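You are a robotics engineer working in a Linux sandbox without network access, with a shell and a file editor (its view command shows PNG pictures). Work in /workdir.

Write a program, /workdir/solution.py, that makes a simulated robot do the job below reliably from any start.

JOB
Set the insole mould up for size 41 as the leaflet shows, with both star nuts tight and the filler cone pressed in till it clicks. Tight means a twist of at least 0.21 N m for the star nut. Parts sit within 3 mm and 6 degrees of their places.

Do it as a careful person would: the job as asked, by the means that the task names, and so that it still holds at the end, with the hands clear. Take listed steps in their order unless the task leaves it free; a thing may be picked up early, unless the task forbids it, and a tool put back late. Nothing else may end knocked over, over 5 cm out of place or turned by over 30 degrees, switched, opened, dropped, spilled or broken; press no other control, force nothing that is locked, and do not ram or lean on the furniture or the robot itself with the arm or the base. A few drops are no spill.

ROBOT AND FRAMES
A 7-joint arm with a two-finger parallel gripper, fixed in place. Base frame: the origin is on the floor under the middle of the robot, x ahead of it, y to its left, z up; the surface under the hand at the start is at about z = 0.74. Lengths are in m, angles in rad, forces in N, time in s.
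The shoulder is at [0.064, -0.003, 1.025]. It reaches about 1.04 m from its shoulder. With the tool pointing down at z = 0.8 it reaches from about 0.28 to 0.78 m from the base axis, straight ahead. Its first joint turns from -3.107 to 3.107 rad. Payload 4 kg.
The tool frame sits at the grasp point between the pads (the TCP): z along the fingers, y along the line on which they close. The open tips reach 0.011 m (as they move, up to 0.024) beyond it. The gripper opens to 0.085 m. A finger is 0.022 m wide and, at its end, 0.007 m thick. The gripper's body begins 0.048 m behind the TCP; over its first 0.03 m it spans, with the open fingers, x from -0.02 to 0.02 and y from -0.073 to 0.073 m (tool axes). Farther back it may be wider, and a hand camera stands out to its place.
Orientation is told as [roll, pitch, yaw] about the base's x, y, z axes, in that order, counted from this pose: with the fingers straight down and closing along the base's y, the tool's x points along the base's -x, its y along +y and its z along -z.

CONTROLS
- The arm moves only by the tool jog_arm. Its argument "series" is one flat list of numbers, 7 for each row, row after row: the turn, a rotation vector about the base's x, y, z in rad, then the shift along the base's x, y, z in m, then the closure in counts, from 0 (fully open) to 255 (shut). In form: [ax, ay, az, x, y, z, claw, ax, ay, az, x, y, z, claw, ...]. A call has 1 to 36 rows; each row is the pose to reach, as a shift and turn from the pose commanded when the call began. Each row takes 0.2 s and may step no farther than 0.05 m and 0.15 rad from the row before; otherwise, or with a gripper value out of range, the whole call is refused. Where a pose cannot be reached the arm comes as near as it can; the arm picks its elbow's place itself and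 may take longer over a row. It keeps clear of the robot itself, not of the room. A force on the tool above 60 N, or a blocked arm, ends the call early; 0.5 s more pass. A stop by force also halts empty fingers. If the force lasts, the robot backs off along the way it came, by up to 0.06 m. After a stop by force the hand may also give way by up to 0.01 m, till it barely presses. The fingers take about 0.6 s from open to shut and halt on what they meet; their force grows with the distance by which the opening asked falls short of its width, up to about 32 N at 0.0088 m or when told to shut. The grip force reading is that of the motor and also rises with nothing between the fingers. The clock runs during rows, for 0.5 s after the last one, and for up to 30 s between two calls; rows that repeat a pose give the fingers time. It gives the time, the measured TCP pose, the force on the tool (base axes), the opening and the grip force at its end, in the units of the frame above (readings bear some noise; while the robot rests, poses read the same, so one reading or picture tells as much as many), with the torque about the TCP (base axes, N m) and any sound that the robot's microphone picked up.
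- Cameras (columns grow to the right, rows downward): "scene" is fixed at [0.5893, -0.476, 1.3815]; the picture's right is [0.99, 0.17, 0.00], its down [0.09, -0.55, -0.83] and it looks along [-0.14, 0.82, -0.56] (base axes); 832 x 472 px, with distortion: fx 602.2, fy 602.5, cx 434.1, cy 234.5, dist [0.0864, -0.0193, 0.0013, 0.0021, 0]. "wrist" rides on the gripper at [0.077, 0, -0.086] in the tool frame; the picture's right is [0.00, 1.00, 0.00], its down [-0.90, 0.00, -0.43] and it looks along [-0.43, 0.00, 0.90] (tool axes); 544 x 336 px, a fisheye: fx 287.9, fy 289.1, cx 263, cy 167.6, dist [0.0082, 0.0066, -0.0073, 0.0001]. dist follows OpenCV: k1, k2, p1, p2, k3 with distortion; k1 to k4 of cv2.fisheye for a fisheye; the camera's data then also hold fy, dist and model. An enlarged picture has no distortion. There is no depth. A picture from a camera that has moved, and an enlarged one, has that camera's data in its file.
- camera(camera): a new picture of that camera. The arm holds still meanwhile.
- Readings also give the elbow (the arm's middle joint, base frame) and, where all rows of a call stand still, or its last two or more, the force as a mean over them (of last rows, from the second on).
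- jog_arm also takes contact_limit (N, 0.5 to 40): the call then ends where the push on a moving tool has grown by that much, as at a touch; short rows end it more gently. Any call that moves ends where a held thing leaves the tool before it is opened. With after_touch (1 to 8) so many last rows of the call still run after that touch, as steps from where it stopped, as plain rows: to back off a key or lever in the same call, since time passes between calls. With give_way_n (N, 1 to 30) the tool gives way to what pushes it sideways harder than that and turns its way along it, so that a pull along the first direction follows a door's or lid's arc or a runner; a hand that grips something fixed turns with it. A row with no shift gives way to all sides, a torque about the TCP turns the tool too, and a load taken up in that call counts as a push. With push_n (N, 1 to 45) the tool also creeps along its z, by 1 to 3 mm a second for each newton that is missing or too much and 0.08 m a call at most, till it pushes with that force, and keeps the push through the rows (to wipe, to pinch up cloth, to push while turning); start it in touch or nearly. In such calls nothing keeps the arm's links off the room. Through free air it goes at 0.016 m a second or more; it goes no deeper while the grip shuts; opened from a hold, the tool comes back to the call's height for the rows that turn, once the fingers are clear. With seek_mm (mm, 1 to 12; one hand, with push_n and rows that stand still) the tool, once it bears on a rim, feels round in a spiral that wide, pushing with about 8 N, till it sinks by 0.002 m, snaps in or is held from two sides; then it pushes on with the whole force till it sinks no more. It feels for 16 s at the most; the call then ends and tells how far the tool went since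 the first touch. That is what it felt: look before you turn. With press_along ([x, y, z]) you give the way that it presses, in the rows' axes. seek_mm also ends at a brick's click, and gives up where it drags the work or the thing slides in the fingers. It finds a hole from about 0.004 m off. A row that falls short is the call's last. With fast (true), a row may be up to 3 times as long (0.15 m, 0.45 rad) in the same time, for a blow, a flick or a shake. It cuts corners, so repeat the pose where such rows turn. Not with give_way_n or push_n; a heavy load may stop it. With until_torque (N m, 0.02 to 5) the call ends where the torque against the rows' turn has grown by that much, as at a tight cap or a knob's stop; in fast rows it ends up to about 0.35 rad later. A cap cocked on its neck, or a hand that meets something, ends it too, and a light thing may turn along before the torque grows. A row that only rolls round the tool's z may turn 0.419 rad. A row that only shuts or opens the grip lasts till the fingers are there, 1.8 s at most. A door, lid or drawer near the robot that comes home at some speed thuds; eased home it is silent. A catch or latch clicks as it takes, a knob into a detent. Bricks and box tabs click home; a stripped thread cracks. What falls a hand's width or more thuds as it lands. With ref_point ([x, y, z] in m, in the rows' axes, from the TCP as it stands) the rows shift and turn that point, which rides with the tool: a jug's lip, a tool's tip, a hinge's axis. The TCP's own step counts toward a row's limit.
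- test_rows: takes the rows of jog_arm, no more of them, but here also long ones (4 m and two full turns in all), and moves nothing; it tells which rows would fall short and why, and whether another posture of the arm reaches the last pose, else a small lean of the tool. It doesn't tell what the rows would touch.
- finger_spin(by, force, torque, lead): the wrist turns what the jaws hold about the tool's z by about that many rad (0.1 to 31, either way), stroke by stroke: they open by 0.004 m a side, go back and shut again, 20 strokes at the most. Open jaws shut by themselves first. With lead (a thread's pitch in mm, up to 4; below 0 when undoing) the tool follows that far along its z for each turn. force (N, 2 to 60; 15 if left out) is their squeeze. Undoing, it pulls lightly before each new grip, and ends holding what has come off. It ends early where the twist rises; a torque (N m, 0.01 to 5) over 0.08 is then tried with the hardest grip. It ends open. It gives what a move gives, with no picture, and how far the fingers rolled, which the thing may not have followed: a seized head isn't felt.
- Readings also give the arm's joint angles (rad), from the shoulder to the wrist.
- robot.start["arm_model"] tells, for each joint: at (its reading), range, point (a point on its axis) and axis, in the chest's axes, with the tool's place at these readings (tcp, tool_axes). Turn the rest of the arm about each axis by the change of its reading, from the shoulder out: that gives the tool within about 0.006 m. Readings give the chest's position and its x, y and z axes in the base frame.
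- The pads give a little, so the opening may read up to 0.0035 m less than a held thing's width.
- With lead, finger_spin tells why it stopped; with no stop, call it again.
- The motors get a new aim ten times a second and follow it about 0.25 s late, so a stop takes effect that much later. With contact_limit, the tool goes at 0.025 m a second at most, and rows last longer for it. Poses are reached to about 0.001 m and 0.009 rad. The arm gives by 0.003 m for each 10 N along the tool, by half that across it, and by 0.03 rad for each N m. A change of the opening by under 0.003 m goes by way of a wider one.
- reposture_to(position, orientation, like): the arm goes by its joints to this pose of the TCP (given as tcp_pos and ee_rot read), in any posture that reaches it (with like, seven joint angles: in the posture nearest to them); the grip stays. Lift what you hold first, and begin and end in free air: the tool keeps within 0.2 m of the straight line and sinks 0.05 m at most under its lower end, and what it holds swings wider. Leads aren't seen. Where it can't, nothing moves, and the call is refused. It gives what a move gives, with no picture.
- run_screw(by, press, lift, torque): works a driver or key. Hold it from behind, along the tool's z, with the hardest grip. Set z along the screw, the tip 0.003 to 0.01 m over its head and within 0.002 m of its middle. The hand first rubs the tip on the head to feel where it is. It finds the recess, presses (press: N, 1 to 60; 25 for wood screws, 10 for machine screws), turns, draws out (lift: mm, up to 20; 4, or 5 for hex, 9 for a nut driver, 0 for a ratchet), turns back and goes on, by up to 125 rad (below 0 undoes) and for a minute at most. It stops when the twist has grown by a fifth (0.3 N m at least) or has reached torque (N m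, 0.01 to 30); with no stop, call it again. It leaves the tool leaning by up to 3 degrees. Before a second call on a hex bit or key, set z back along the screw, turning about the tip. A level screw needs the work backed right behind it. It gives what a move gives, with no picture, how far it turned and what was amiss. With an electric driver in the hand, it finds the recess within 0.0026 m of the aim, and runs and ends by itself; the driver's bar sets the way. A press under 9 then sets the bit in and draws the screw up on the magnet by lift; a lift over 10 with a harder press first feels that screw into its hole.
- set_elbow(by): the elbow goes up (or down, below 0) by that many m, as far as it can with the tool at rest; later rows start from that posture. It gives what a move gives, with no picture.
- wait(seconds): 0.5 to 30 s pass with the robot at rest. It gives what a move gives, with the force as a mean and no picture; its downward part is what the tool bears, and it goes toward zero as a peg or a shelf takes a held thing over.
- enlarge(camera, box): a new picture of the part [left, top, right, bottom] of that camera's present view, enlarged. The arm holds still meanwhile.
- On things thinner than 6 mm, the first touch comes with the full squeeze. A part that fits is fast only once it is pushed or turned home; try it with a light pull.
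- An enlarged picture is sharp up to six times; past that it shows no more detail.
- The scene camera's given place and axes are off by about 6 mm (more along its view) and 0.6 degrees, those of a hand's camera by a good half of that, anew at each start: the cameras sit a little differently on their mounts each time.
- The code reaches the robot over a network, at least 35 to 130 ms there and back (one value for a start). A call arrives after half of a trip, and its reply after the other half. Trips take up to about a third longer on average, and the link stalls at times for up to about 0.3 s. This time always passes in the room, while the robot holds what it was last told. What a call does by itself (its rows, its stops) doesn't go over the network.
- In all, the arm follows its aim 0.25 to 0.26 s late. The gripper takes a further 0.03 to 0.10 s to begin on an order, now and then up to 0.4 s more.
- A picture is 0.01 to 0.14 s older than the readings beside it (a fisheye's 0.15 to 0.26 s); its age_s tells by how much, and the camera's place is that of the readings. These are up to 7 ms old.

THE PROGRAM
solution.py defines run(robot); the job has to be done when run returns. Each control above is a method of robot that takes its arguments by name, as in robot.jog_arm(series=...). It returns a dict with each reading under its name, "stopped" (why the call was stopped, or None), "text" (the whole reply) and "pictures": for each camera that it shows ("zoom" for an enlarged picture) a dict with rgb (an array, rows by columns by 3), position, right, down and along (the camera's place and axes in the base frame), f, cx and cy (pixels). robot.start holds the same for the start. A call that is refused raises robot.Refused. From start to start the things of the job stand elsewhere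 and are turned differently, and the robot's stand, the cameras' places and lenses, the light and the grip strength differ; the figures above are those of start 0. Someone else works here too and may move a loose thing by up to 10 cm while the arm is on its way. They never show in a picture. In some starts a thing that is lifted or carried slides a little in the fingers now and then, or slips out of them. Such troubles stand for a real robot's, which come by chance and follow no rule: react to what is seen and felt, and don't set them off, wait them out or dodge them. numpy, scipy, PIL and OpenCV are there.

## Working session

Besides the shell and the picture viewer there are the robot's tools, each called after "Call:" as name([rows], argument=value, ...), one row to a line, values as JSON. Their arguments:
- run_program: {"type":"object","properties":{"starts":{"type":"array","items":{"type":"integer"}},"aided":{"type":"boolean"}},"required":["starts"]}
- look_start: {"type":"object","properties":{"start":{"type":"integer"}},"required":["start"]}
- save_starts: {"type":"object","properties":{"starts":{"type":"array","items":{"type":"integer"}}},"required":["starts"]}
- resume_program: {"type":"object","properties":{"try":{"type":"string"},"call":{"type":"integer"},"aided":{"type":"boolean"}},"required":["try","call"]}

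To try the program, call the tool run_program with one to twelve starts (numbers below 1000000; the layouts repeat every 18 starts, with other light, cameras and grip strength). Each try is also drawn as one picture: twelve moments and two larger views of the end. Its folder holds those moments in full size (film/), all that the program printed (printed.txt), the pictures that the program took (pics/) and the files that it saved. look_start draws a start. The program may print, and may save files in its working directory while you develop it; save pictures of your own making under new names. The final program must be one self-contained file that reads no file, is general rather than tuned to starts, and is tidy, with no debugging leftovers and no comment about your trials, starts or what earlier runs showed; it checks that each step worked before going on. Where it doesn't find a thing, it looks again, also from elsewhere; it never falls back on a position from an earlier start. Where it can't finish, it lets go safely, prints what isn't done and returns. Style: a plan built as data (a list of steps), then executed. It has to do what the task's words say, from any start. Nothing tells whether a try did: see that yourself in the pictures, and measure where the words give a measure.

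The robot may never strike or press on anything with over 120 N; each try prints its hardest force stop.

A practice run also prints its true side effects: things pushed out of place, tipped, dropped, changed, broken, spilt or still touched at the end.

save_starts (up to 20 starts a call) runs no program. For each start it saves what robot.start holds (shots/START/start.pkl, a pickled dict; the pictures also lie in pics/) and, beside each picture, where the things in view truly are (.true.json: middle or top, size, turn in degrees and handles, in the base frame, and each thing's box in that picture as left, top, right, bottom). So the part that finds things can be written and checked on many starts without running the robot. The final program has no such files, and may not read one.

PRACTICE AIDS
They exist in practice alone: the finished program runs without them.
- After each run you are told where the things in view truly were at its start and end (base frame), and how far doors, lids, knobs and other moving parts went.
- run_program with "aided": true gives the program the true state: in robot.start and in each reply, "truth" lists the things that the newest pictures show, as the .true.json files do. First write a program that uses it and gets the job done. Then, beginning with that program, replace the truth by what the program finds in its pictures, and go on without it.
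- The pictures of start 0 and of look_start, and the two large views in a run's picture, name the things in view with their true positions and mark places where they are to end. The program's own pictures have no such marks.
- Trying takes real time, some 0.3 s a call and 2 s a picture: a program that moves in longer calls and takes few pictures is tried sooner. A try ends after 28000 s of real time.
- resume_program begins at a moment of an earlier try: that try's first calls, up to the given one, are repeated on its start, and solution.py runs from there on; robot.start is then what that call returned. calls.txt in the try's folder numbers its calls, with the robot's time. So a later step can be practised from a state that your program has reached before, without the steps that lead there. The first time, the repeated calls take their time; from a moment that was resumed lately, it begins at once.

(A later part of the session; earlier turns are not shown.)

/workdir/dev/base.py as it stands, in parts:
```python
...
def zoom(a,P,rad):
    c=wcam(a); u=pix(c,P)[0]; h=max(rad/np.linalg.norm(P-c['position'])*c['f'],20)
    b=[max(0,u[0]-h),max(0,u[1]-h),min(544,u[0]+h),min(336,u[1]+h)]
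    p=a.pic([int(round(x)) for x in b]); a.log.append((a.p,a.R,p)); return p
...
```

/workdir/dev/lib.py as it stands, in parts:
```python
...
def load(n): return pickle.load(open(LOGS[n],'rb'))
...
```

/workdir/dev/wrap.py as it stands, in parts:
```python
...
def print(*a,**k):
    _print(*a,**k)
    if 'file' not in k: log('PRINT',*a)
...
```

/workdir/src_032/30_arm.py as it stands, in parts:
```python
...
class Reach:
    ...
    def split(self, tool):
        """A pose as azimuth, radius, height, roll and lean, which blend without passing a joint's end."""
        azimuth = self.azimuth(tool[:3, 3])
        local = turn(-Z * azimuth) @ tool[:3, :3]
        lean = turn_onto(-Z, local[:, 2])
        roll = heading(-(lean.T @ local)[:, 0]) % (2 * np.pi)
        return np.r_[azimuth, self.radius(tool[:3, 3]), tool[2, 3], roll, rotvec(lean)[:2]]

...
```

Call:
run_program(starts=[112,113,114,115,116,117,118,119,120,121,122,123])

```text
start 112: the program ran to its end; ended at 995 s after 408 calls; force stops 0; side effects: none; picture: runs/032_start112/film.png
truly, at the start (base frame, m): insole mould middle [0.449, 0.423, 0.767], turned -56.0 degrees; heel core middle [0.471, 0.202, 0.747], turned -68.0 degrees; arch core middle [0.635, 0.239, 0.765], turned 37.0 degrees; gold size plug middle [0.607, 0.083, 0.765], turned -45.0 degrees; ball core middle [0.582, 0.207, 0.765], turned -45.0 degrees; toe core middle [0.767, 0.333, 0.747], turned 42.0 degrees; guide pin middle [0.674, 0.306, 0.767], turned 135.0 degrees; guide pin middle [0.745, 0.235, 0.767], turned 135.0 degrees; clear mould plate middle [0.145, 0.684, 0.783], turned 56.0 degrees; star nut middle [0.443, 0.622, 0.749], turned -53.0 degrees; star nut middle [0.335, 0.316, 0.749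], turned 48.0 degrees; filler cone middle [0.817, 0.249, 0.764], turned -50.0 degrees; mould lid board middle [0.18, 0.661, 0.751], turned -34.0 degrees
truly, at the end (base frame, m): insole mould middle [0.449, 0.423, 0.767], turned -56.0 degrees; heel core middle [0.395, 0.502, 0.761], turned 15.0 degrees; arch core middle [0.423, 0.454, 0.761], turned -56.0 degrees; gold size plug middle [0.454, 0.41, 0.761], turned -56.0 degrees; ball core middle [0.482, 0.375, 0.761], turned -56.0 degrees; toe core middle [0.513, 0.341, 0.761], turned 120.0 degrees; guide pin middle [0.333, 0.504, 0.776], turned 136.0 degrees; guide pin middle [0.482, 0.286, 0.776], turned 136.0 degrees; clear mould plate middle [0.448, 0.424, 0.789], turned -56.0 degrees; star nut middle [0.496, 0.455, 0.788], turned -74.0 degrees; star nut middle [0.402, 0.391, 0.788], turned 48.0 degrees; filler cone middle [0.492, 0.354, 0.795], turned -59.0 degrees; mould parts board middle [0.639, 0.2, 0.749], turned -45.0 degrees; grey size plug middle [0.564, 0.126, 0.765], turned -45.0 degrees; mould leaflet middle [0.614, 0.667, 0.873], turned -43.0 degrees
done: the mould is set up for size 41

start 113: the program ran to its end; ended at 1342 s after 474 calls; force stops 0; side effects: none; picture: runs/032_start113/film.png
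truly, at the start (base frame, m): insole mould middle [0.426, 0.469, 0.767], turned -45.0 degrees; heel core middle [0.441, 0.158, 0.747], turned 180.0 degrees; arch core middle [0.758, 0.174, 0.747], turned -153.0 degrees; gold size plug middle [0.571, 0.119, 0.765], turned -45.0 degrees; ball core middle [0.547, 0.243, 0.765], turned -45.0 degrees; toe core middle [0.524, 0.54, 0.747], turned 120.0 degrees; guide pin middle [0.639, 0.342, 0.767], turned 135.0 degrees; guide pin middle [0.709, 0.271, 0.767], turned 135.0 degrees; clear mould plate middle [0.149, 0.676, 0.783], turned 42.0 degrees; star nut middle [0.33, 0.373, 0.749], turned 171.0 degrees; star nut middle [0.236, 0.432, 0.749], turned 32.0 degrees; filler cone middle [0.715, 0.346, 0.764], turned 10.0 degrees; grey size plug middle [0.529, 0.161, 0.765], turned -45.0 degrees; mould parts board middle [0.603, 0.235, 0.749], turned -45.0 degrees
truly, at the end (base frame, m): insole mould middle [0.426, 0.469, 0.767], turned -45.0 degrees; heel core middle [0.359, 0.537, 0.761], turned -167.0 degrees; arch core middle [0.396, 0.495, 0.761], turned -45.0 degrees; gold size plug middle [0.434, 0.457, 0.761], turned -45.0 degrees; ball core middle [0.469, 0.428, 0.761], turned -45.0 degrees; toe core middle [0.505, 0.4, 0.761], turned 123.0 degrees; guide pin middle [0.298, 0.527, 0.776], turned 146.0 degrees; guide pin middle [0.484, 0.341, 0.776], turned 124.0 degrees; clear mould plate middle [0.426, 0.47, 0.789], turned -45.0 degrees; star nut middle [0.386, 0.429, 0.788], turned 177.0 degrees; star nut middle [0.467, 0.509, 0.788], turned -4.0 degrees; filler cone middle [0.482, 0.409, 0.795], turned 23.0 degrees; mould parts board middle [0.603, 0.235, 0.749], turned -45.0 degrees; grey size plug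 middle [0.529, 0.161, 0.765], turned -45.0 degrees; mould leaflet middle [0.57, 0.709, 0.873], turned -51.0 degrees; mould lid board middle [0.177, 0.644, 0.751], turned -48.0 degrees
done: the mould is set up for size 41

start 114: the program ran to its end; ended at 1017 s after 407 calls; force stops 0; side effects: none; picture: runs/032_start114/film.png
truly, at the start (base frame, m): insole mould middle [0.422, 0.46, 0.767], turned -56.0 degrees; heel core middle [0.339, 0.27, 0.747], turned -115.0 degrees; arch core middle [0.621, 0.37, 0.75], turned 132.0 degrees; gold size plug middle [0.536, 0.083, 0.765], turned -45.0 degrees; ball core middle [0.511, 0.207, 0.765], turned -45.0 degrees; toe core middle [0.236, 0.359, 0.747], turned 56.0 degrees; guide pin middle [0.603, 0.306, 0.767], turned 135.0 degrees; guide pin middle [0.674, 0.235, 0.767], turned 135.0 degrees; clear mould plate middle [0.115, 0.679, 0.783], turned 43.0 degrees; star nut middle [0.295, 0.636, 0.758], turned 26.0 degrees; star nut middle [0.152, 0.567, 0.758], turned 126.0 degrees; filler cone middle [0.458, 0.085, 0.764], turned -51.0 degrees; mould lid board middle [0.144, 0.649, 0.751], turned -47.0 degrees
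truly, at the end (base frame, m): insole mould middle [0.422, 0.46, 0.767], turned -56.0 degrees; heel core middle [0.368, 0.539, 0.761], turned -139.0 degrees; arch core middle [0.396, 0.491, 0.761], turned 124.0 degrees; gold size plug middle [0.428, 0.446, 0.761], turned -56.0 degrees; ball core middle [0.456, 0.411, 0.761], turned -56.0 degrees; toe core middle [0.486, 0.377, 0.761], turned 60.0 degrees; guide pin middle [0.306, 0.541, 0.776], turned 137.0 degrees; guide pin middle [0.455, 0.323, 0.776], turned 136.0 degrees; clear mould plate middle [0.422, 0.46, 0.789], turned -55.0 degrees; star nut middle [0.375, 0.428, 0.788], turned -14.0 degrees; star nut middle [0.469, 0.492, 0.788], turned 105.0 degrees; filler cone middle [0.465, 0.39, 0.795], turned -48.0 degrees; mould leaflet middle [0.577, 0.627, 0.873], turned -48.0 degrees; mould parts board middle [0.568, 0.2, 0.749], turned -45.0 degrees; grey size plug middle [0.494, 0.126, 0.765], turned -45.0 degrees
setback: the arch core left the fingers
done: the mould is set up for size 41

start 115: the program ran to its end; ended at 977 s after 366 calls; force stops 0; side effects: none; picture: runs/032_start115/film.png
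truly, at the start (base frame, m): insole mould middle [0.462, 0.433, 0.767], turned -45.0 degrees; heel core middle [0.353, 0.231, 0.747], turned 59.0 degrees; arch core middle [0.496, 0.261, 0.747], turned 136.0 degrees; gold size plug middle [0.594, 0.078, 0.765], turned -46.0 degrees; ball core middle [0.572, 0.202, 0.765], turned -46.0 degrees; toe core middle [0.424, 0.3, 0.747], turned 173.0 degrees; guide pin middle [0.667, 0.299, 0.767], turned 134.0 degrees; guide pin middle [0.736, 0.227, 0.767], turned 134.0 degrees; clear mould plate middle [0.149, 0.729, 0.769], turned 126.0 degrees; star nut middle [0.364, 0.334, 0.749], turned -76.0 degrees; star nut middle [0.494, 0.574, 0.749], turned 17.0 degrees; filler cone middle [0.687, 0.018, 0.764], turned 128.0 degrees; mould lid board middle [0.235, 0.646, 0.751], turned -47.0 degrees
truly, at the end (base frame, m): insole mould middle [0.462, 0.433, 0.767], turned -45.0 degrees; heel core middle [0.394, 0.502, 0.761], turned 74.0 degrees; arch core middle [0.431, 0.459, 0.761], turned -45.0 degrees; gold size plug middle [0.47, 0.422, 0.761], turned -45.0 degrees; ball core middle [0.505, 0.392, 0.761], turned -45.0 degrees; toe core middle [0.541, 0.365, 0.761], turned 176.0 degrees; guide pin middle [0.333, 0.492, 0.776], turned 126.0 degrees; guide pin middle [0.52, 0.305, 0.776], turned 129.0 degrees; clear mould plate middle [0.462, 0.435, 0.789], turned -45.0 degrees; star nut middle [0.422, 0.393, 0.788], turned -125.0 degrees; star nut middle [0.502, 0.474, 0.788], turned -4.0 degrees; filler cone middle [0.518, 0.373, 0.795], turned 128.0 degrees; mould parts board middle [0.629, 0.194, 0.749], turned -46.0 degrees; grey size plug middle [0.553, 0.122, 0.765], turned -46.0 degrees; mould leaflet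 middle [0.623, 0.648, 0.873], turned -44.0 degrees; mould lid board middle [0.235, 0.646, 0.751], turned -47.0 degrees
done: the mould is set up for size 41

start 116: the program ran to its end; ended at 928 s after 368 calls; force stops 0; side effects: none; picture: runs/032_start116/film.png
truly, at the start (base frame, m): insole mould middle [0.517, 0.353, 0.767], turned -24.0 degrees; heel core middle [0.775, 0.002, 0.747], turned 137.0 degrees; arch core middle [0.5, 0.01, 0.747], turned 143.0 degrees; gold size plug middle [0.642, -0.023, 0.765], turned -45.0 degrees; ball core middle [0.617, 0.101, 0.765], turned -45.0 degrees; toe core middle [0.617, -0.086, 0.747], turned -49.0 degrees; guide pin middle [0.709, 0.2, 0.767], turned 135.0 degrees; guide pin middle [0.78, 0.129, 0.767], turned 135.0 degrees; clear mould plate middle [0.199, 0.575, 0.783], turned 45.0 degrees; star nut middle [0.412, 0.213, 0.749], turned 116.0 degrees; star nut middle [0.319, 0.541, 0.758], turned -127.0 degrees; filler cone middle [0.432, 0.128, 0.764], turned 151.0 degrees; grey size plug middle [0.6, 0.02, 0.765], turned -45.0 degrees; mould parts board middle [0.674, 0.094, 0.749], turned -45.0 degrees; mould leaflet middle [0.703, 0.516, 0.873], turned -42.0 degrees
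truly, at the end (base frame, m): insole mould middle [0.517, 0.353, 0.767], turned -24.0 degrees; heel core middle [0.429, 0.392, 0.761], turned 97.0 degrees; arch core middle [0.479, 0.366, 0.761], turned -24.0 degrees; gold size plug middle [0.528, 0.344, 0.761], turned -24.0 degrees; ball core middle [0.571, 0.33, 0.761], turned -24.0 degrees; toe core middle [0.615, 0.317, 0.761], turned -105.0 degrees; guide pin middle [0.376, 0.361, 0.776], turned 141.0 degrees; guide pin middle [0.617, 0.254, 0.776], turned 145.0 degrees; clear mould plate middle [0.516, 0.354, 0.789], turned -24.0 degrees; star nut middle [0.494, 0.301, 0.788], turned 78.0 degrees; star nut middle [0.54, 0.405, 0.788], turned -162.0 degrees; filler cone middle [0.591, 0.317, 0.795], turned 155.0 degrees; mould leaflet middle [0.703, 0.516, 0.873], turned -42.0 degrees; mould parts board middle [0.674, 0.094, 0.749], turned -45.0 degrees; grey size plug middle [0.6, 0.02, 0.765], turned -45.0 degrees
done: the mould is set up for size 41

start 117: the program ran to its end; ended at 874 s after 351 calls; force stops 0; side effects: none; picture: runs/032_start117/film.png
truly, at the start (base frame, m): insole mould middle [0.353, 0.479, 0.767], turned -46.0 degrees; heel core middle [0.219, 0.443, 0.747], turned 97.0 degrees; arch core middle [0.716, 0.31, 0.747], turned -96.0 degrees; gold size plug middle [0.487, 0.118, 0.765], turned -43.0 degrees; ball core middle [0.458, 0.241, 0.765], turned -43.0 degrees; toe core middle [0.391, 0.209, 0.765], turned 169.0 degrees; guide pin middle [0.546, 0.343, 0.767], turned 137.0 degrees; guide pin middle [0.619, 0.275, 0.767], turned 137.0 degrees; clear mould plate middle [0.068, 0.686, 0.783], turned 42.0 degrees; star nut middle [0.254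, 0.388, 0.749], turned 65.0 degrees; star nut middle [0.05, 0.497, 0.758], turned 126.0 degrees; filler cone middle [0.334, 0.322, 0.764], turned 4.0 degrees; grey size plug middle [0.443, 0.159, 0.765], turned -43.0 degrees; mould parts board middle [0.515, 0.236, 0.749], turned -43.0 degrees
truly, at the end (base frame, m): insole mould middle [0.353, 0.479, 0.767], turned -46.0 degrees; heel core middle [0.286, 0.548, 0.761], turned 157.0 degrees; arch core middle [0.322, 0.506, 0.761], turned -46.0 degrees; gold size plug middle [0.36, 0.467, 0.761], turned -46.0 degrees; ball core middle [0.395, 0.437, 0.761], turned -46.0 degrees; toe core middle [0.43, 0.409, 0.761], turned 165.0 degrees; guide pin middle [0.225, 0.539, 0.776], turned 134.0 degrees; guide pin middle [0.409, 0.349, 0.776], turned 140.0 degrees; clear mould plate middle [0.353, 0.478, 0.789], turned -46.0 degrees; star nut middle [0.312, 0.439, 0.788], turned 56.0 degrees; star nut middle [0.394, 0.519, 0.788], turned 115.0 degrees; filler cone middle [0.409, 0.416, 0.795], turned 5.0 degrees; mould parts board middle [0.515, 0.236, 0.749], turned -43.0 degrees; mould leaflet middle [0.526, 0.685, 0.873], turned -31.0 degrees; grey size plug middle [0.443, 0.159, 0.765], turned -43.0 degrees; mould lid board middle [0.096, 0.655, 0.751], turned -48.0 degrees
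done: the mould is set up for size 41

start 118: the program ran to its end; ended at 949 s after 373 calls; force stops 0; side effects: none; picture: runs/032_start118/film.png
truly, at the start (base frame, m): insole mould middle [0.457, 0.441, 0.767], turned -44.0 degrees; heel core middle [0.775, 0.143, 0.747], turned -136.0 degrees; arch core middle [0.655, 0.429, 0.747], turned -72.0 degrees; gold size plug middle [0.594, 0.071, 0.765], turned -43.0 degrees; ball core middle [0.566, 0.194, 0.765], turned -43.0 degrees; toe core middle [0.709, 0.156, 0.765], turned 176.0 degrees; guide pin middle [0.654, 0.296, 0.767], turned 137.0 degrees; guide pin middle [0.727, 0.227, 0.767], turned 137.0 degrees; clear mould plate middle [0.145, 0.726, 0.769], turned 119.0 degrees; star nut middle [0.305, 0.4, 0.749], turned 43.0 degrees; star nut middle [0.242, 0.512, 0.758], turned -51.0 degrees; filler cone middle [0.361, 0.276, 0.764], turned 177.0 degrees; grey size plug middle [0.55, 0.112, 0.765], turned -43.0 degrees; mould parts board middle [0.622, 0.188, 0.749], turned -43.0 degrees
truly, at the end (base frame, m): insole mould middle [0.457, 0.441, 0.767], turned -44.0 degrees; heel core middle [0.387, 0.507, 0.761], turned -88.0 degrees; arch core middle [0.425, 0.466, 0.761], turned -44.0 degrees; gold size plug middle [0.465, 0.43, 0.761], turned -44.0 degrees; ball core middle [0.5, 0.401, 0.761], turned -44.0 degrees; toe core middle [0.537, 0.374, 0.761], turned -132.0 degrees; guide pin middle [0.327, 0.496, 0.776], turned 135.0 degrees; guide pin middle [0.518, 0.314, 0.776], turned 139.0 degrees; clear mould plate middle [0.457, 0.441, 0.789], turned -44.0 degrees; star nut middle [0.417, 0.4, 0.788], turned -2.0 degrees; star nut middle [0.496, 0.482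, 0.788], turned -65.0 degrees; filler cone middle [0.514, 0.381, 0.795], turned 180.0 degrees; mould parts board middle [0.622, 0.188, 0.749], turned -43.0 degrees; mould leaflet middle [0.676, 0.619, 0.873], turned -40.0 degrees; grey size plug middle [0.55, 0.112, 0.765], turned -43.0 degrees; mould lid board middle [0.215, 0.629, 0.751], turned -41.0 degrees
done: the mould is set up for size 41

start 119: the program ran to its end; ended at 910 s after 365 calls; force stops 0; side effects: none; picture: runs/032_start119/film.png
truly, at the start (base frame, m): insole mould middle [0.455, 0.377, 0.767], turned -42.0 degrees; heel core middle [0.38, 0.204, 0.747], turned -140.0 degrees; arch core middle [0.681, 0.177, 0.765], turned -29.0 degrees; gold size plug middle [0.588, 0.008, 0.765], turned -49.0 degrees; ball core middle [0.572, 0.133, 0.765], turned -49.0 degrees; toe core middle [0.309, 0.303, 0.747], turned 46.0 degrees; guide pin middle [0.671, 0.225, 0.767], turned 131.0 degrees; guide pin middle [0.736, 0.15, 0.767], turned 131.0 degrees; clear mould plate middle [0.182, 0.604, 0.783], turned 43.0 degrees; star nut middle [0.284, 0.383, 0.749], turned 11.0 degrees; star nut middle [0.218, 0.328, 0.749], turned -25.0 degrees; filler cone middle [0.848, 0.239, 0.764], turned -91.0 degrees; mould lid board middle [0.21, 0.574, 0.751], turned -47.0 degrees
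truly, at the end (base frame, m): insole mould middle [0.455, 0.377, 0.767], turned -42.0 degrees; heel core middle [0.384, 0.442, 0.761], turned -171.0 degrees; arch core middle [0.423, 0.402, 0.761], turned -42.0 degrees; gold size plug middle [0.463, 0.366, 0.761], turned -43.0 degrees; ball core middle [0.499, 0.339, 0.761], turned -42.0 degrees; toe core middle [0.536, 0.313, 0.761], turned 45.0 degrees; guide pin middle [0.324, 0.429, 0.776], turned 134.0 degrees; guide pin middle [0.519, 0.251, 0.776], turned 132.0 degrees; clear mould plate middle [0.454, 0.377, 0.789], turned -42.0 degrees; star nut middle [0.417, 0.335, 0.788], turned -3.0 degrees; star nut middle [0.494, 0.419, 0.788], turned -61.0 degrees; filler cone middle [0.513, 0.318, 0.795], turned -88.0 degrees; mould parts board middle [0.628, 0.122, 0.749], turned -49.0 degrees; grey size plug middle [0.549, 0.053, 0.765], turned -49.0 degrees; mould leaflet middle [0.608, 0.593, 0.873], turned -49.0 degrees; mould lid board middle [0.21, 0.574, 0.751], turned -47.0 degrees
done: the mould is set up for size 41

start 120: the program ran to its end; ended at 946 s after 364 calls; force stops 0; side effects: none; picture: runs/032_start120/film.png
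truly, at the start (base frame, m): insole mould middle [0.467, 0.359, 0.767], turned -45.0 degrees; heel core middle [0.356, 0.283, 0.747], turned -73.0 degrees; arch core middle [0.755, 0.183, 0.765], turned -36.0 degrees; gold size plug middle [0.593, 0.002, 0.765], turned -44.0 degrees; ball core middle [0.566, 0.125, 0.765], turned -44.0 degrees; toe core middle [0.777, 0.095, 0.747], turned -49.0 degrees; guide pin middle [0.655, 0.226, 0.767], turned 136.0 degrees; guide pin middle [0.727, 0.157, 0.767], turned 136.0 degrees; clear mould plate middle [0.16, 0.623, 0.783], turned 35.0 degrees; star nut middle [0.453, 0.551, 0.749], turned -92.0 degrees; star nut middle [0.585, 0.436, 0.749], turned 143.0 degrees; filler cone middle [0.698, -0.038, 0.764], turned -97.0 degrees; grey size plug middle [0.55, 0.043, 0.765], turned -44.0 degrees; mould parts board middle [0.622, 0.119, 0.749], turned -44.0 degrees
truly, at the end (base frame, m): insole mould middle [0.467, 0.36, 0.767], turned -45.0 degrees; heel core middle [0.399, 0.427, 0.761], turned -28.0 degrees; arch core middle [0.436, 0.385, 0.761], turned -45.0 degrees; gold size plug middle [0.475, 0.348, 0.761], turned -45.0 degrees; ball core middle [0.51, 0.318, 0.761], turned -45.0 degrees; toe core middle [0.546, 0.291, 0.761], turned -51.0 degrees; guide pin middle [0.339, 0.417, 0.776], turned 134.0 degrees; guide pin middle [0.525, 0.231, 0.776], turned 135.0 degrees; clear mould plate middle [0.467, 0.36, 0.789], turned -45.0 degrees; star nut middle [0.507, 0.4, 0.788], turned -123.0 degrees; star nut middle [0.427, 0.319, 0.788], turned 111.0 degrees; filler cone middle [0.524, 0.298, 0.795], turned -96.0 degrees; mould parts board middle [0.622, 0.119, 0.749], turned -44.0 degrees; grey size plug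 middle [0.55, 0.043, 0.765], turned -44.0 degrees; mould leaflet middle [0.663, 0.562, 0.873], turned -48.0 degrees
done: the mould is set up for size 41

start 121: the program ran to its end; ended at 1111 s after 477 calls; force stops 0; side effects: none; picture: runs/032_start121/film.png
truly, at the start (base frame, m): insole mould middle [0.495, 0.39, 0.767], turned -47.0 degrees; heel core middle [0.654, 0.392, 0.747], turned 0.0 degrees; arch core middle [0.752, 0.301, 0.747], turned -31.0 degrees; gold size plug middle [0.633, 0.049, 0.765], turned -43.0 degrees; ball core middle [0.604, 0.172, 0.765], turned -43.0 degrees; toe core middle [0.423, 0.177, 0.747], turned 84.0 degrees; guide pin middle [0.692, 0.274, 0.767], turned 137.0 degrees; guide pin middle [0.765, 0.206, 0.767], turned 137.0 degrees; clear mould plate middle [0.225, 0.627, 0.783], turned 39.0 degrees; star nut middle [0.37, 0.31, 0.749], turned -151.0 degrees; star nut middle [0.283, 0.512, 0.758], turned 12.0 degrees; filler cone middle [0.839, 0.269, 0.755], turned 167.0 degrees; grey size plug middle [0.589, 0.09, 0.765], turned -43.0 degrees; mould parts board middle [0.66, 0.167, 0.749], turned -43.0 degrees
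truly, at the end (base frame, m): insole mould middle [0.495, 0.389, 0.767], turned -47.0 degrees; heel core middle [0.429, 0.459, 0.761], turned 43.0 degrees; arch core middle [0.465, 0.417, 0.761], turned -47.0 degrees; gold size plug middle [0.502, 0.377, 0.761], turned -47.0 degrees; ball core middle [0.536, 0.347, 0.761], turned -47.0 degrees; toe core middle [0.571, 0.318, 0.761], turned 80.0 degrees; guide pin middle [0.368, 0.452, 0.776], turned 130.0 degrees; guide pin middle [0.548, 0.259, 0.776], turned 136.0 degrees; clear mould plate middle [0.494, 0.39, 0.789], turned -47.0 degrees; star nut middle [0.453, 0.35, 0.788], turned 172.0 degrees; star nut middle [0.536, 0.428, 0.788], turned -6.0 degrees; filler cone middle [0.548, 0.327, 0.795], turned 80.0 degrees; mould leaflet middle [0.726, 0.567, 0.873], turned -55.0 degrees; mould parts board middle [0.66, 0.167, 0.749], turned -43.0 degrees; grey size plug middle [0.589, 0.09, 0.765], turned -43.0 degrees; mould lid board middle [0.252, 0.594, 0.751], turned -51.0 degrees
setback: the size plug 41 left the fingers
done: the mould is set up for size 41

start 122: the program ran to its end; ended at 963 s after 384 calls; force stops 0; side effects: none; picture: runs/032_start122/film.png
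truly, at the start (base frame, m): insole mould middle [0.364, 0.478, 0.767], turned -137.0 degrees; heel core middle [0.371, 0.221, 0.747], turned -101.0 degrees; arch core middle [0.8, 0.296, 0.747], turned -80.0 degrees; gold size plug middle [0.607, 0.083, 0.765], turned -45.0 degrees; ball core middle [0.582, 0.207, 0.765], turned -45.0 degrees; toe core middle [0.332, 0.29, 0.747], turned -21.0 degrees; guide pin middle [0.674, 0.306, 0.767], turned 135.0 degrees; guide pin middle [0.745, 0.235, 0.767], turned 135.0 degrees; clear mould plate middle [0.188, 0.665, 0.783], turned 45.0 degrees; star nut middle [0.553, 0.419, 0.749], turned -27.0 degrees; star nut middle [0.266, 0.56, 0.758], turned 160.0 degrees; filler cone middle [0.403, 0.324, 0.764], turned 164.0 degrees; grey size plug middle [0.564, 0.126, 0.765], turned -45.0 degrees; mould parts board middle [0.639, 0.2, 0.749], turned -45.0 degrees
truly, at the end (base frame, m): insole mould middle [0.363, 0.478, 0.767], turned -137.0 degrees; heel core middle [0.434, 0.544, 0.761], turned -133.0 degrees; arch core middle [0.39, 0.508, 0.761], turned -137.0 degrees; gold size plug middle [0.352, 0.471, 0.761], turned -137.0 degrees; ball core middle [0.321, 0.437, 0.761], turned 43.0 degrees; toe core middle [0.293, 0.402, 0.761], turned -20.0 degrees; guide pin middle [0.425, 0.606, 0.776], turned 139.0 degrees; guide pin middle [0.233, 0.425, 0.776], turned 136.0 degrees; clear mould plate middle [0.363, 0.479, 0.789], turned -136.0 degrees; star nut middle [0.402, 0.437, 0.788], turned -35.0 degrees; star nut middle [0.324, 0.52, 0.788], turned 142.0 degrees; filler cone middle [0.3, 0.424, 0.795], turned 163.0 degrees; mould lid board middle [0.218, 0.635, 0.751], turned -45.0 degrees; mould leaflet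 middle [0.668, 0.61, 0.873], turned -44.0 degrees; grey size plug middle [0.564, 0.126, 0.765], turned -45.0 degrees; mould parts board middle [0.639, 0.2, 0.749], turned -45.0 degrees
done: the mould is set up for size 41

start 123: the program ran to its end; ended at 1033 s after 434 calls; force stops 0; side effects: none; picture: runs/032_start123/film.png
truly, at the start (base frame, m): insole mould middle [0.387, 0.459, 0.767], turned 59.0 degrees; heel core middle [0.436, 0.178, 0.754], turned -46.0 degrees; arch core middle [0.527, 0.076, 0.751], turned 12.0 degrees; gold size plug middle [0.571, 0.119, 0.765], turned -45.0 degrees; ball core middle [0.547, 0.243, 0.765], turned -45.0 degrees; toe core middle [0.706, 0.151, 0.747], turned 66.0 degrees; guide pin middle [0.639, 0.342, 0.767], turned 135.0 degrees; guide pin middle [0.709, 0.271, 0.767], turned 135.0 degrees; clear mould plate middle [0.176, 0.683, 0.783], turned 48.0 degrees; star nut middle [0.341, 0.699, 0.758], turned -53.0 degrees; star nut middle [0.17, 0.498, 0.758], turned -61.0 degrees; filler cone middle [0.483, 0.321, 0.764], turned -152.0 degrees; grey size plug middle [0.529, 0.161, 0.765], turned -45.0 degrees; mould parts board middle [0.603, 0.235, 0.749], turned -45.0 degrees
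truly, at the end (base frame, m): insole mould middle [0.387, 0.459, 0.767], turned 58.0 degrees; heel core middle [0.337, 0.377, 0.761], turned -93.0 degrees; arch core middle [0.369, 0.423, 0.761], turned 59.0 degrees; gold size plug middle [0.397, 0.469, 0.761], turned 58.0 degrees; ball core middle [0.417, 0.509, 0.761], turned -121.0 degrees; toe core middle [0.435, 0.551, 0.761], turned 66.0 degrees; guide pin middle [0.36, 0.32, 0.776], turned 137.0 degrees; guide pin middle [0.498, 0.545, 0.776], turned 136.0 degrees; clear mould plate middle [0.386, 0.458, 0.789], turned 59.0 degrees; star nut middle [0.338, 0.489, 0.788], turned -82.0 degrees; star nut middle [0.435, 0.429, 0.788], turned -81.0 degrees; filler cone middle [0.433, 0.527, 0.795], turned -139.0 degrees; mould leaflet middle [0.62, 0.663, 0.873], turned -49.0 degrees; mould lid board middle [0.207, 0.655, 0.751], turned -42.0 degrees; mould parts board middle [0.603, 0.235, 0.749], turned -45.0 degrees; grey size plug middle [0.529, 0.161, 0.765], turned -45.0 degrees
done: the mould is set up for size 41
```

```bash
cd /workdir; md5sum solution.py runs/032_start114/solution.py; ls runs/032_start114/pics | wc -l; ls runs/032_start114/pics | tr '\n' ' '; echo; sed -n 1,5p runs/032_start114/calls.txt | cut -c1-200; grep -n -e enlarge -e camera runs/032_start114/calls.txt | cut -c1-90 | sed -n 20,70p
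```

```text
4c06d6a5fee6d119fa2a784f43b52afd  solution.py
4c06d6a5fee6d119fa2a784f43b52afd  runs/032_start114/solution.py
190
000_scene.json 000_scene.png 000_wrist.json 000_wrist.png 005_wrist.json 005_wrist.png 007_wrist.json 007_wrist.png 010_wrist.json 010_wrist.png 012_wrist.json 012_wrist.png 015_wrist.json 015_wrist.png 018_zoom.json 018_zoom.png 020_zoom.json 020_zoom.png 023_zoom.json 023_zoom.png 025_zoom.json 025_zoom.png 028_zoom.json 028_zoom.png 030_zoom.json 030_zoom.png 033_zoom.json 033_zoom.png 035_zoom.json 035_zoom.png 038_zoom.json 038_zoom.png 040_zoom.json 040_zoom.png 043_zoom.json 043_zoom.png 045_zoom.json 045_zoom.png 048_zoom.json 048_zoom.png 050_zoom.json 050_zoom.png 053_zoom.json 053_zoom.png 055_zoom.json 055_zoom.png 058_zoom.json 058_zoom.png 060_wrist.json 060_wrist.png 063_wrist.json 063_wrist.png 065_wrist.json 065_wrist.png 071_zoom.json 071_zoom.png 088_zoom.json 088_zoom.png 090_wrist.json 090_wrist.png 092_zoom.json 092_zoom.png 095_zoom.json 095_zoom.png 097_zoom.json 097_zoom.png 101_zoom.json 101_zoom.png 114_zoom.json 114_zoom.png 125_zoom.json 125_zoom.png 128_zoom.json 128_zoom.png 131_zoom.json 131_zoom.png 135_zoom.json 135_zoom.png 146_wrist.json 146_wrist.png 149_zoom.json 149_zoom.png 156_zoom.json 156_zoom.png 160_zoom.json 160_zoom.png 170_wrist.json 170_wrist.png 173_zoom.json 173_zoom.png 182_zoom.json 182_zoom.png 187_zoom.json 187_zoom.png 196_wrist.json 196_wrist.png 200_zoom.json 200_zoom.png 206_wrist.json 206_wrist.png 209_zoom.json 209_zoom.png 215_zoom.json 215_zoom.png 219_zoom.json 219_zoom.png 226_wrist.json 226_wrist.png 229_zoom.json 229_zoom.png 233_zoom.json 233_zoom.png 237_zoom.json 237_zoom.png 247_wrist.json 247_wrist.png 251_zoom.json 251_zoom.png 257_zoom.json 257_zoom.png 261_zoom.json 261_zoom.png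 269_wrist.json 269_wrist.png 272_zoom.json 272_zoom.png 279_zoom.json 279_zoom.png 283_zoom.json 283_zoom.png 293_wrist.json 293_wrist.png 297_zoom.json 297_zoom.png 301_zoom.json 301_zoom.png 303_zoom.json 303_zoom.png 305_zoom.json 305_zoom.png 307_zoom.json 307_zoom.png 309_zoom.json 309_zoom.png 311_zoom.json 311_zoom.png 313_zoom.json 313_zoom.png 316_zoom.json 316_zoom.png 320_wrist.json 320_wrist.png 329_wrist.json 329_wrist.png 333_wrist.json 333_wrist.png 342_wrist.json 342_wrist.png 346_zoom.json 346_zoom.png 353_wrist.json 353_wrist.png 356_zoom.json 356_zoom.png 361_zoom.json 361_zoom.png 375_zoom.json 375_zoom.png 379_zoom.json 379_zoom.png 388_wrist.json 388_wrist.png 391_zoom.json 391_zoom.png 400_zoom.json 400_zoom.png 415_zoom.json 415_zoom.png 419_zoom.json 419_zoom.png 429_wrist.json 429_wrist.png 432_zoom.json 432_zoom.png 440_wrist.json 440_wrist.png 443_zoom.json 443_zoom.png 455_zoom.json 455_zoom.png 
1 5.1 s reposture_to
2 6.2 s wait
3 7.7 s jog_arm
4 7.8 s camera
5 10.1 s jog_arm
42:42 70.6 s enlarge
44:44 73.9 s enlarge
46:46 78.4 s enlarge
48:48 82.5 s camera
50:50 91.7 s camera
52:52 96.6 s camera
56:56 111.6 s enlarge
70:70 132.7 s enlarge
72:72 136.7 s camera
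74:74 139.0 s enlarge
76:76 144.8 s enlarge
78:78 149.6 s enlarge
81:81 161.0 s enlarge
92:92 181.4 s enlarge
102:102 197.0 s enlarge
104:104 201.5 s enlarge
107:107 209.0 s enlarge
110:110 214.6 s enlarge
120:120 230.2 s camera
123:123 233.7 s enlarge
129:129 244.0 s enlarge
133:133 250.7 s enlarge
142:142 263.8 s camera
145:145 267.3 s enlarge
153:153 279.2 s enlarge
157:157 286.4 s enlarge
166:166 300.3 s camera
169:169 304.6 s enlarge
175:175 313.3 s camera
178:178 317.5 s enlarge
183:183 326.0 s enlarge
187:187 332.6 s enlarge
193:193 342.0 s camera
196:196 345.5 s enlarge
200:200 352.2 s enlarge
203:203 357.3 s enlarge
213:213 371.0 s camera
216:216 374.3 s enlarge
222:222 383.8 s enlarge
226:226 389.3 s enlarge
233:233 400.7 s camera
236:236 403.8 s enlarge
242:242 414.7 s enlarge
246:246 422.3 s enlarge
256:256 436.2 s camera
259:259 439.1 s enlarge
263:263 447.5 s enlarge
265:265 450.5 s enlarge
267:267 452.3 s enlarge
269:269 454.2 s enlarge
271:271 456.1 s enlarge
```

View /workdir/runs/032_start114/film.png

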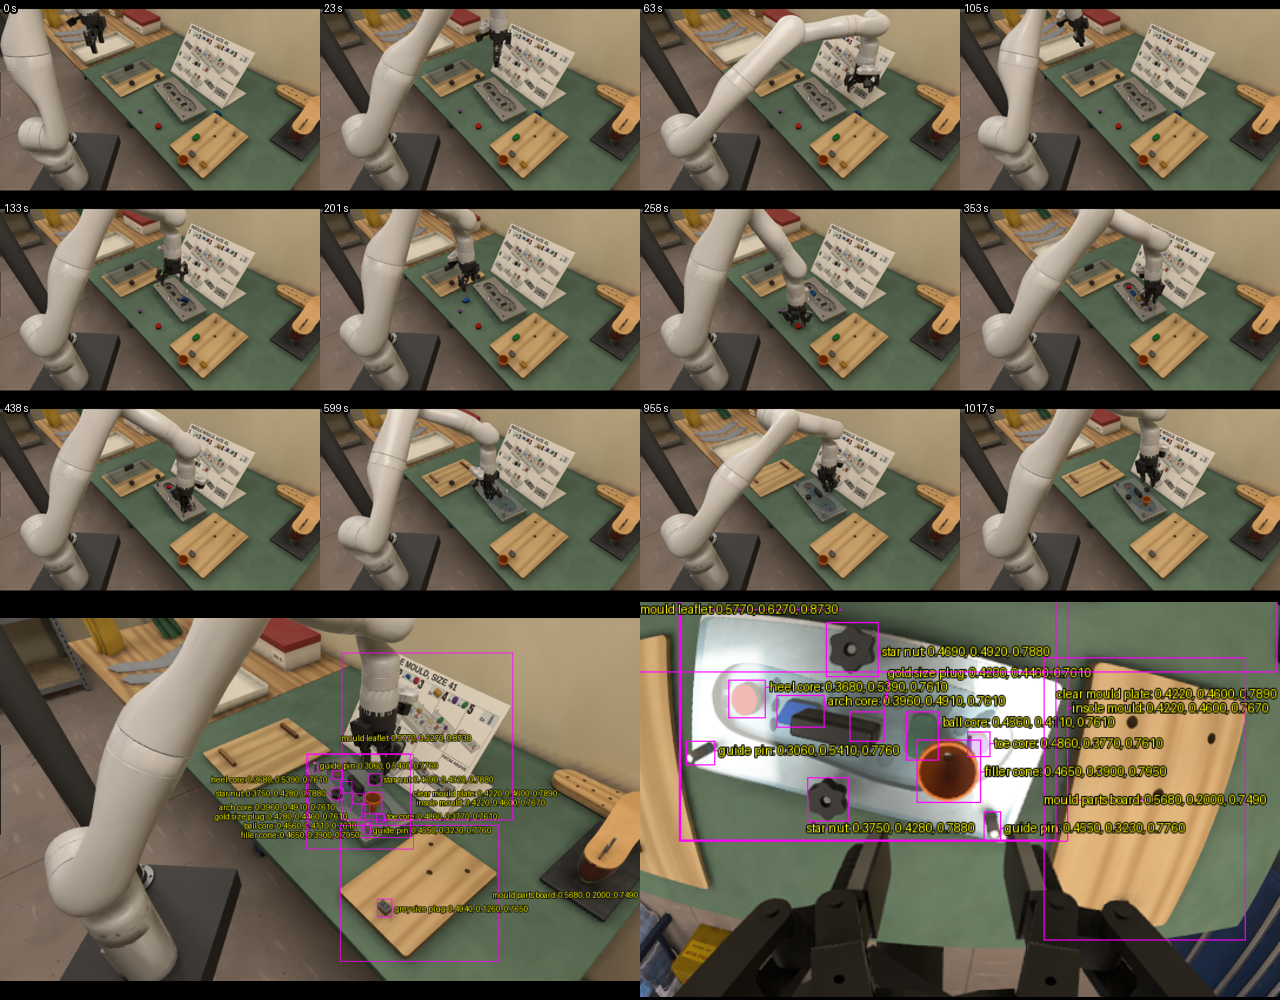

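```bash
cd /workdir; python3 - <<'E'
import cv2,numpy as np
d='runs/032_start114/pics/'
names=['071_zoom','092_zoom','101_zoom','128_zoom','135_zoom','156_zoom','305_zoom','307_zoom']
ims=[]
for n in names:
    im=cv2.resize(cv2.imread(d+n+'.png'),(330,330)); cv2.putText(im,n,(4,20),0,.7,(0,255,255),2); ims.append(im)
ref=[]
import glob
for f in sorted(glob.glob('runs/032_start112/pics/*zoom.png')): pass
cv2.imwrite('dev/v/a.png',np.vstack([np.hstack(ims[:4]),np.hstack(ims[4:])]))
E
```

```text
(no output)
```

View /workdir/dev/v/a.png

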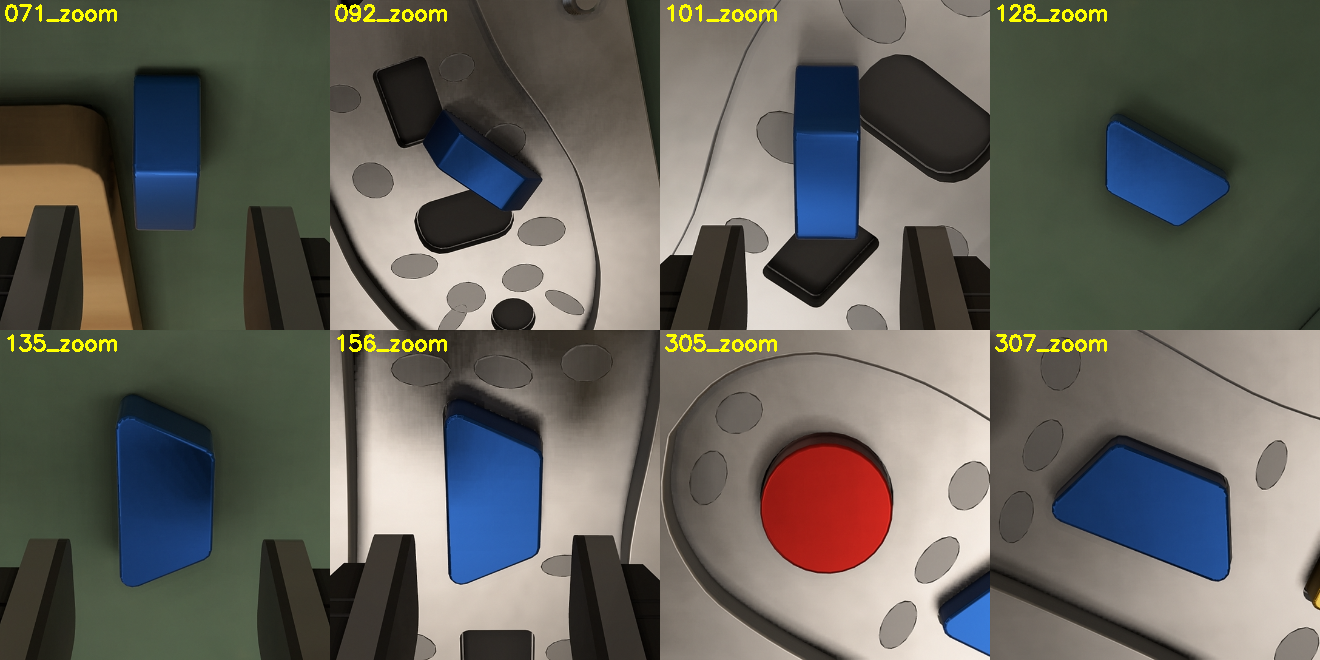

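```bash
cd /workdir; python3 - <<'E'
import glob,json,collections
L=collections.defaultdict(set)
for f in glob.glob('shots/*/**/*.true.json',recursive=True):
    n=int(f.split('/')[1]); d=json.load(open(f))
    items=d if isinstance(d,list) else d.get('things',d)
    for t in items:
        if 'leaflet' in t['name']: L[n%18].add((tuple(t['centre']),t['yaw']))
for k in sorted(L): print(k,L[k])
E
for s in 112 113 121; do echo == $s; awk '{t=$2; if (t-p>14) print $0, "dt", t-p; p=t}' runs/032_start$s/calls.txt | tr '\n' ';'; echo; awk '{print $4}' runs/032_start$s/calls.txt | sort | uniq -c | tr '\n' ' '; echo; done
```

```text
1 {((0.629, 0.593, 0.873), -34.0)}
8 {((0.703, 0.516, 0.873), -42.0)}
11 {((0.608, 0.593, 0.873), -49.0)}
== 112
306 533.5 s finger_spin dt 61;307 606.3 s finger_spin dt 72.8;308 657.6 s finger_spin dt 51.3;346 769.4 s finger_spin dt 62.1;347 841.4 s finger_spin dt 72;348 888.6 s finger_spin dt 47.2;
     23 camera      69 enlarge       6 finger_spin     308 jog_arm       1 reposture_to       1 wait 
== 113
278 522.9 s jog_arm dt 17.8;300 599.6 s jog_arm dt 18.8;307 639.3 s jog_arm dt 20.4;311 659.2 s jog_arm dt 14.9;313 678.1 s jog_arm dt 18.8;319 714.1 s jog_arm dt 18.3;325 746.3 s jog_arm dt 16.7;399 926.7 s finger_spin dt 60;400 999.7 s finger_spin dt 73;401 1051.2 s finger_spin dt 51.5;435 1159.5 s finger_spin dt 60.7;436 1230.8 s finger_spin dt 71.3;437 1283.1 s finger_spin dt 52.3;
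     65 camera      64 enlarge       6 finger_spin     337 jog_arm       1 reposture_to       1 wait 
== 121
376 642.7 s finger_spin dt 60.4;377 715.5 s finger_spin dt 72.8;378 767.7 s finger_spin dt 52.2;410 871.7 s finger_spin dt 60.9;411 944.2 s finger_spin dt 72.5;412 993.7 s finger_spin dt 49.5;
     26 camera      84 enlarge       6 finger_spin     359 jog_arm       1 reposture_to       1 wait 
```

View /workdir/runs/032_start113/film.png

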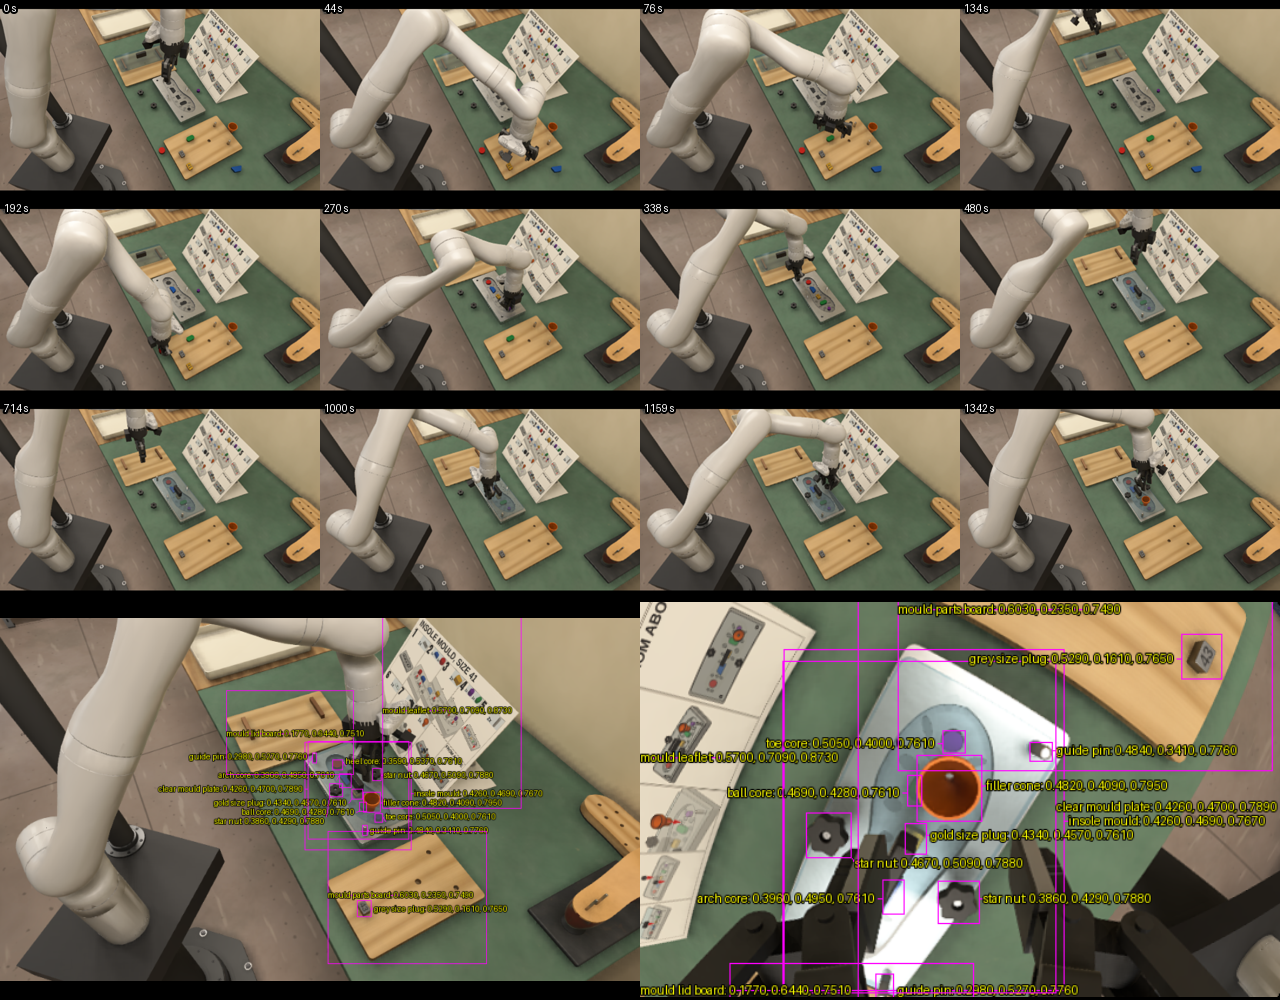

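```bash
cd /workdir; sed -n 240,392p runs/032_start113/calls.txt | awk '{printf "%s %s %s; ", $1,$2,substr($4,1,4)}'; echo; ls runs/032_start113/pics | grep png | tr '\n' ' '
```

```text
240 415.6 jog_; 241 415.7 came; 242 417.6 jog_; 243 418.9 jog_; 244 420.1 jog_; 245 421.3 jog_; 246 427.6 jog_; 247 428.9 jog_; 248 430.6 jog_; 249 432.2 jog_; 250 433.8 jog_; 251 435.7 jog_; 252 435.8 came; 253 437.3 jog_; 254 438.6 jog_; 255 438.9 came; 256 440.7 jog_; 257 448.7 jog_; 258 449.8 jog_; 259 451.6 jog_; 260 451.8 came; 261 453.0 jog_; 262 455.1 jog_; 263 455.3 came; 264 465.2 jog_; 265 465.4 came; 266 470.1 jog_; 267 470.2 came; 268 480.0 jog_; 269 480.1 came; 270 482.8 jog_; 271 482.9 came; 272 491.7 jog_; 273 491.9 came; 274 496.6 jog_; 275 496.7 came; 276 505.0 jog_; 277 505.1 came; 278 522.9 jog_; 279 523.0 came; 280 527.7 jog_; 281 527.9 came; 282 540.4 jog_; 283 540.5 came; 284 542.8 jog_; 285 542.9 came; 286 545.2 jog_; 287 545.3 came; 288 547.6 jog_; 289 547.8 came; 290 550.0 jog_; 291 550.1 came; 292 556.4 jog_; 293 556.5 came; 294 564.5 jog_; 295 564.7 came; 296 569.4 jog_; 297 569.5 came; 298 580.6 jog_; 299 580.8 came; 300 599.6 jog_; 301 599.7 came; 302 605.0 jog_; 303 607.1 jog_; 304 607.2 came; 305 618.8 jog_; 306 618.9 came; 307 639.3 jog_; 308 639.5 came; 309 644.2 jog_; 310 644.3 came; 311 659.2 jog_; 312 659.3 came; 313 678.1 jog_; 314 678.2 came; 315 683.0 jog_; 316 683.1 came; 317 695.6 jog_; 318 695.8 came; 319 714.1 jog_; 320 714.2 came; 321 719.0 jog_; 322 719.1 came; 323 729.5 jog_; 324 729.6 came; 325 746.3 jog_; 326 746.4 came; 327 751.1 jog_; 328 751.2 came; 329 761.0 jog_; 330 761.1 enla; 331 765.2 jog_; 332 765.3 enla; 333 766.8 jog_; 334 769.5 jog_; 335 770.7 jog_; 336 770.9 came; 337 772.4 jog_; 338 774.0 jog_; 339 775.2 jog_; 340 776.5 jog_;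 341 777.7 jog_; 342 779.0 jog_; 343 780.0 jog_; 344 781.5 jog_; 345 783.2 jog_; 346 783.3 came; 347 784.9 jog_; 348 786.2 jog_; 349 786.3 came; 350 788.0 jog_; 351 789.3 jog_; 352 790.5 jog_; 353 791.7 jog_; 354 795.1 jog_; 355 796.5 jog_; 356 798.1 jog_; 357 800.3 jog_; 358 802.4 jog_; 359 803.9 jog_; 360 804.0 came; 361 805.5 jog_; 362 806.8 jog_; 363 806.9 came; 364 808.7 jog_; 365 812.8 jog_; 366 814.1 jog_; 367 815.5 jog_; 368 817.6 jog_; 369 819.6 jog_; 370 826.2 jog_; 371 827.1 jog_; 372 828.7 jog_; 373 830.5 jog_; 374 830.6 came; 375 832.0 jog_; 376 834.0 jog_; 377 836.9 jog_; 378 837.0 enla; 379 838.6 jog_; 380 840.2 jog_; 381 841.3 jog_; 382 842.7 jog_; 383 845.6 jog_; 384 845.7 came; 385 847.2 jog_; 386 849.0 jog_; 387 849.1 enla; 388 850.5 jog_; 389 851.8 jog_; 390 855.6 jog_; 391 856.6 jog_; 392 858.7 jog_; 
000_scene.png 000_wrist.png 005_wrist.png 007_wrist.png 009_wrist.png 012_wrist.png 014_wrist.png 017_zoom.png 019_zoom.png 022_zoom.png 024_zoom.png 027_zoom.png 029_zoom.png 032_zoom.png 035_zoom.png 037_zoom.png 040_zoom.png 042_zoom.png 045_zoom.png 047_zoom.png 050_zoom.png 052_zoom.png 055_zoom.png 057_zoom.png 060_zoom.png 063_zoom.png 065_zoom.png 068_zoom.png 070_wrist.png 073_wrist.png 075_wrist.png 083_zoom.png 092_wrist.png 095_zoom.png 101_zoom.png 106_zoom.png 116_wrist.png 119_zoom.png 128_zoom.png 133_zoom.png 141_wrist.png 144_zoom.png 149_zoom.png 153_zoom.png 161_wrist.png 164_zoom.png 171_zoom.png 174_zoom.png 182_wrist.png 185_zoom.png 190_wrist.png 194_zoom.png 198_zoom.png 202_zoom.png 210_wrist.png 213_zoom.png 220_zoom.png 224_zoom.png 235_wrist.png 238_zoom.png 247_zoom.png 249_zoom.png 251_zoom.png 253_zoom.png 255_zoom.png 257_zoom.png 259_zoom.png 261_zoom.png 266_wrist.png 273_wrist.png 276_wrist.png 288_wrist.png 291_wrist.png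 297_wrist.png 300_wrist.png 302_wrist.png 304_wrist.png 307_wrist.png 309_wrist.png 311_wrist.png 313_wrist.png 315_wrist.png 318_wrist.png 320_wrist.png 322_wrist.png 324_wrist.png 326_wrist.png 328_wrist.png 330_wrist.png 333_wrist.png 335_wrist.png 337_wrist.png 339_wrist.png 342_wrist.png 345_wrist.png 347_wrist.png 350_wrist.png 352_wrist.png 354_wrist.png 357_wrist.png 359_wrist.png 361_wrist.png 364_wrist.png 366_wrist.png 368_wrist.png 370_wrist.png 372_wrist.png 375_zoom.png 377_zoom.png 381_wrist.png 391_wrist.png 394_wrist.png 406_wrist.png 409_wrist.png 420_wrist.png 424_zoom.png 431_wrist.png 434_zoom.png 440_zoom.png 454_zoom.png 458_zoom.png 464_wrist.png 467_zoom.png 475_zoom.png 492_zoom.png 496_zoom.png 507_wrist.png 510_zoom.png 515_wrist.png 518_zoom.png 526_zoom.png 
```

```bash
cd /workdir; python3 - <<'E'
import cv2,numpy as np
d='runs/032_start113/pics/'
names=['266','276','288','291','297','300','302','304','372','381','391','394','406','409','420']
ims=[]
for n in names:
    im=cv2.resize(cv2.imread(d+n+'_wrist.png'),(480,296)); cv2.putText(im,n,(4,20),0,.7,(0,255,255),2); ims.append(im)
cv2.imwrite('dev/v/a.png',np.vstack([np.hstack(ims[i:i+3]) for i in range(0,15,3)]))
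E
```

```text
(no output)
```

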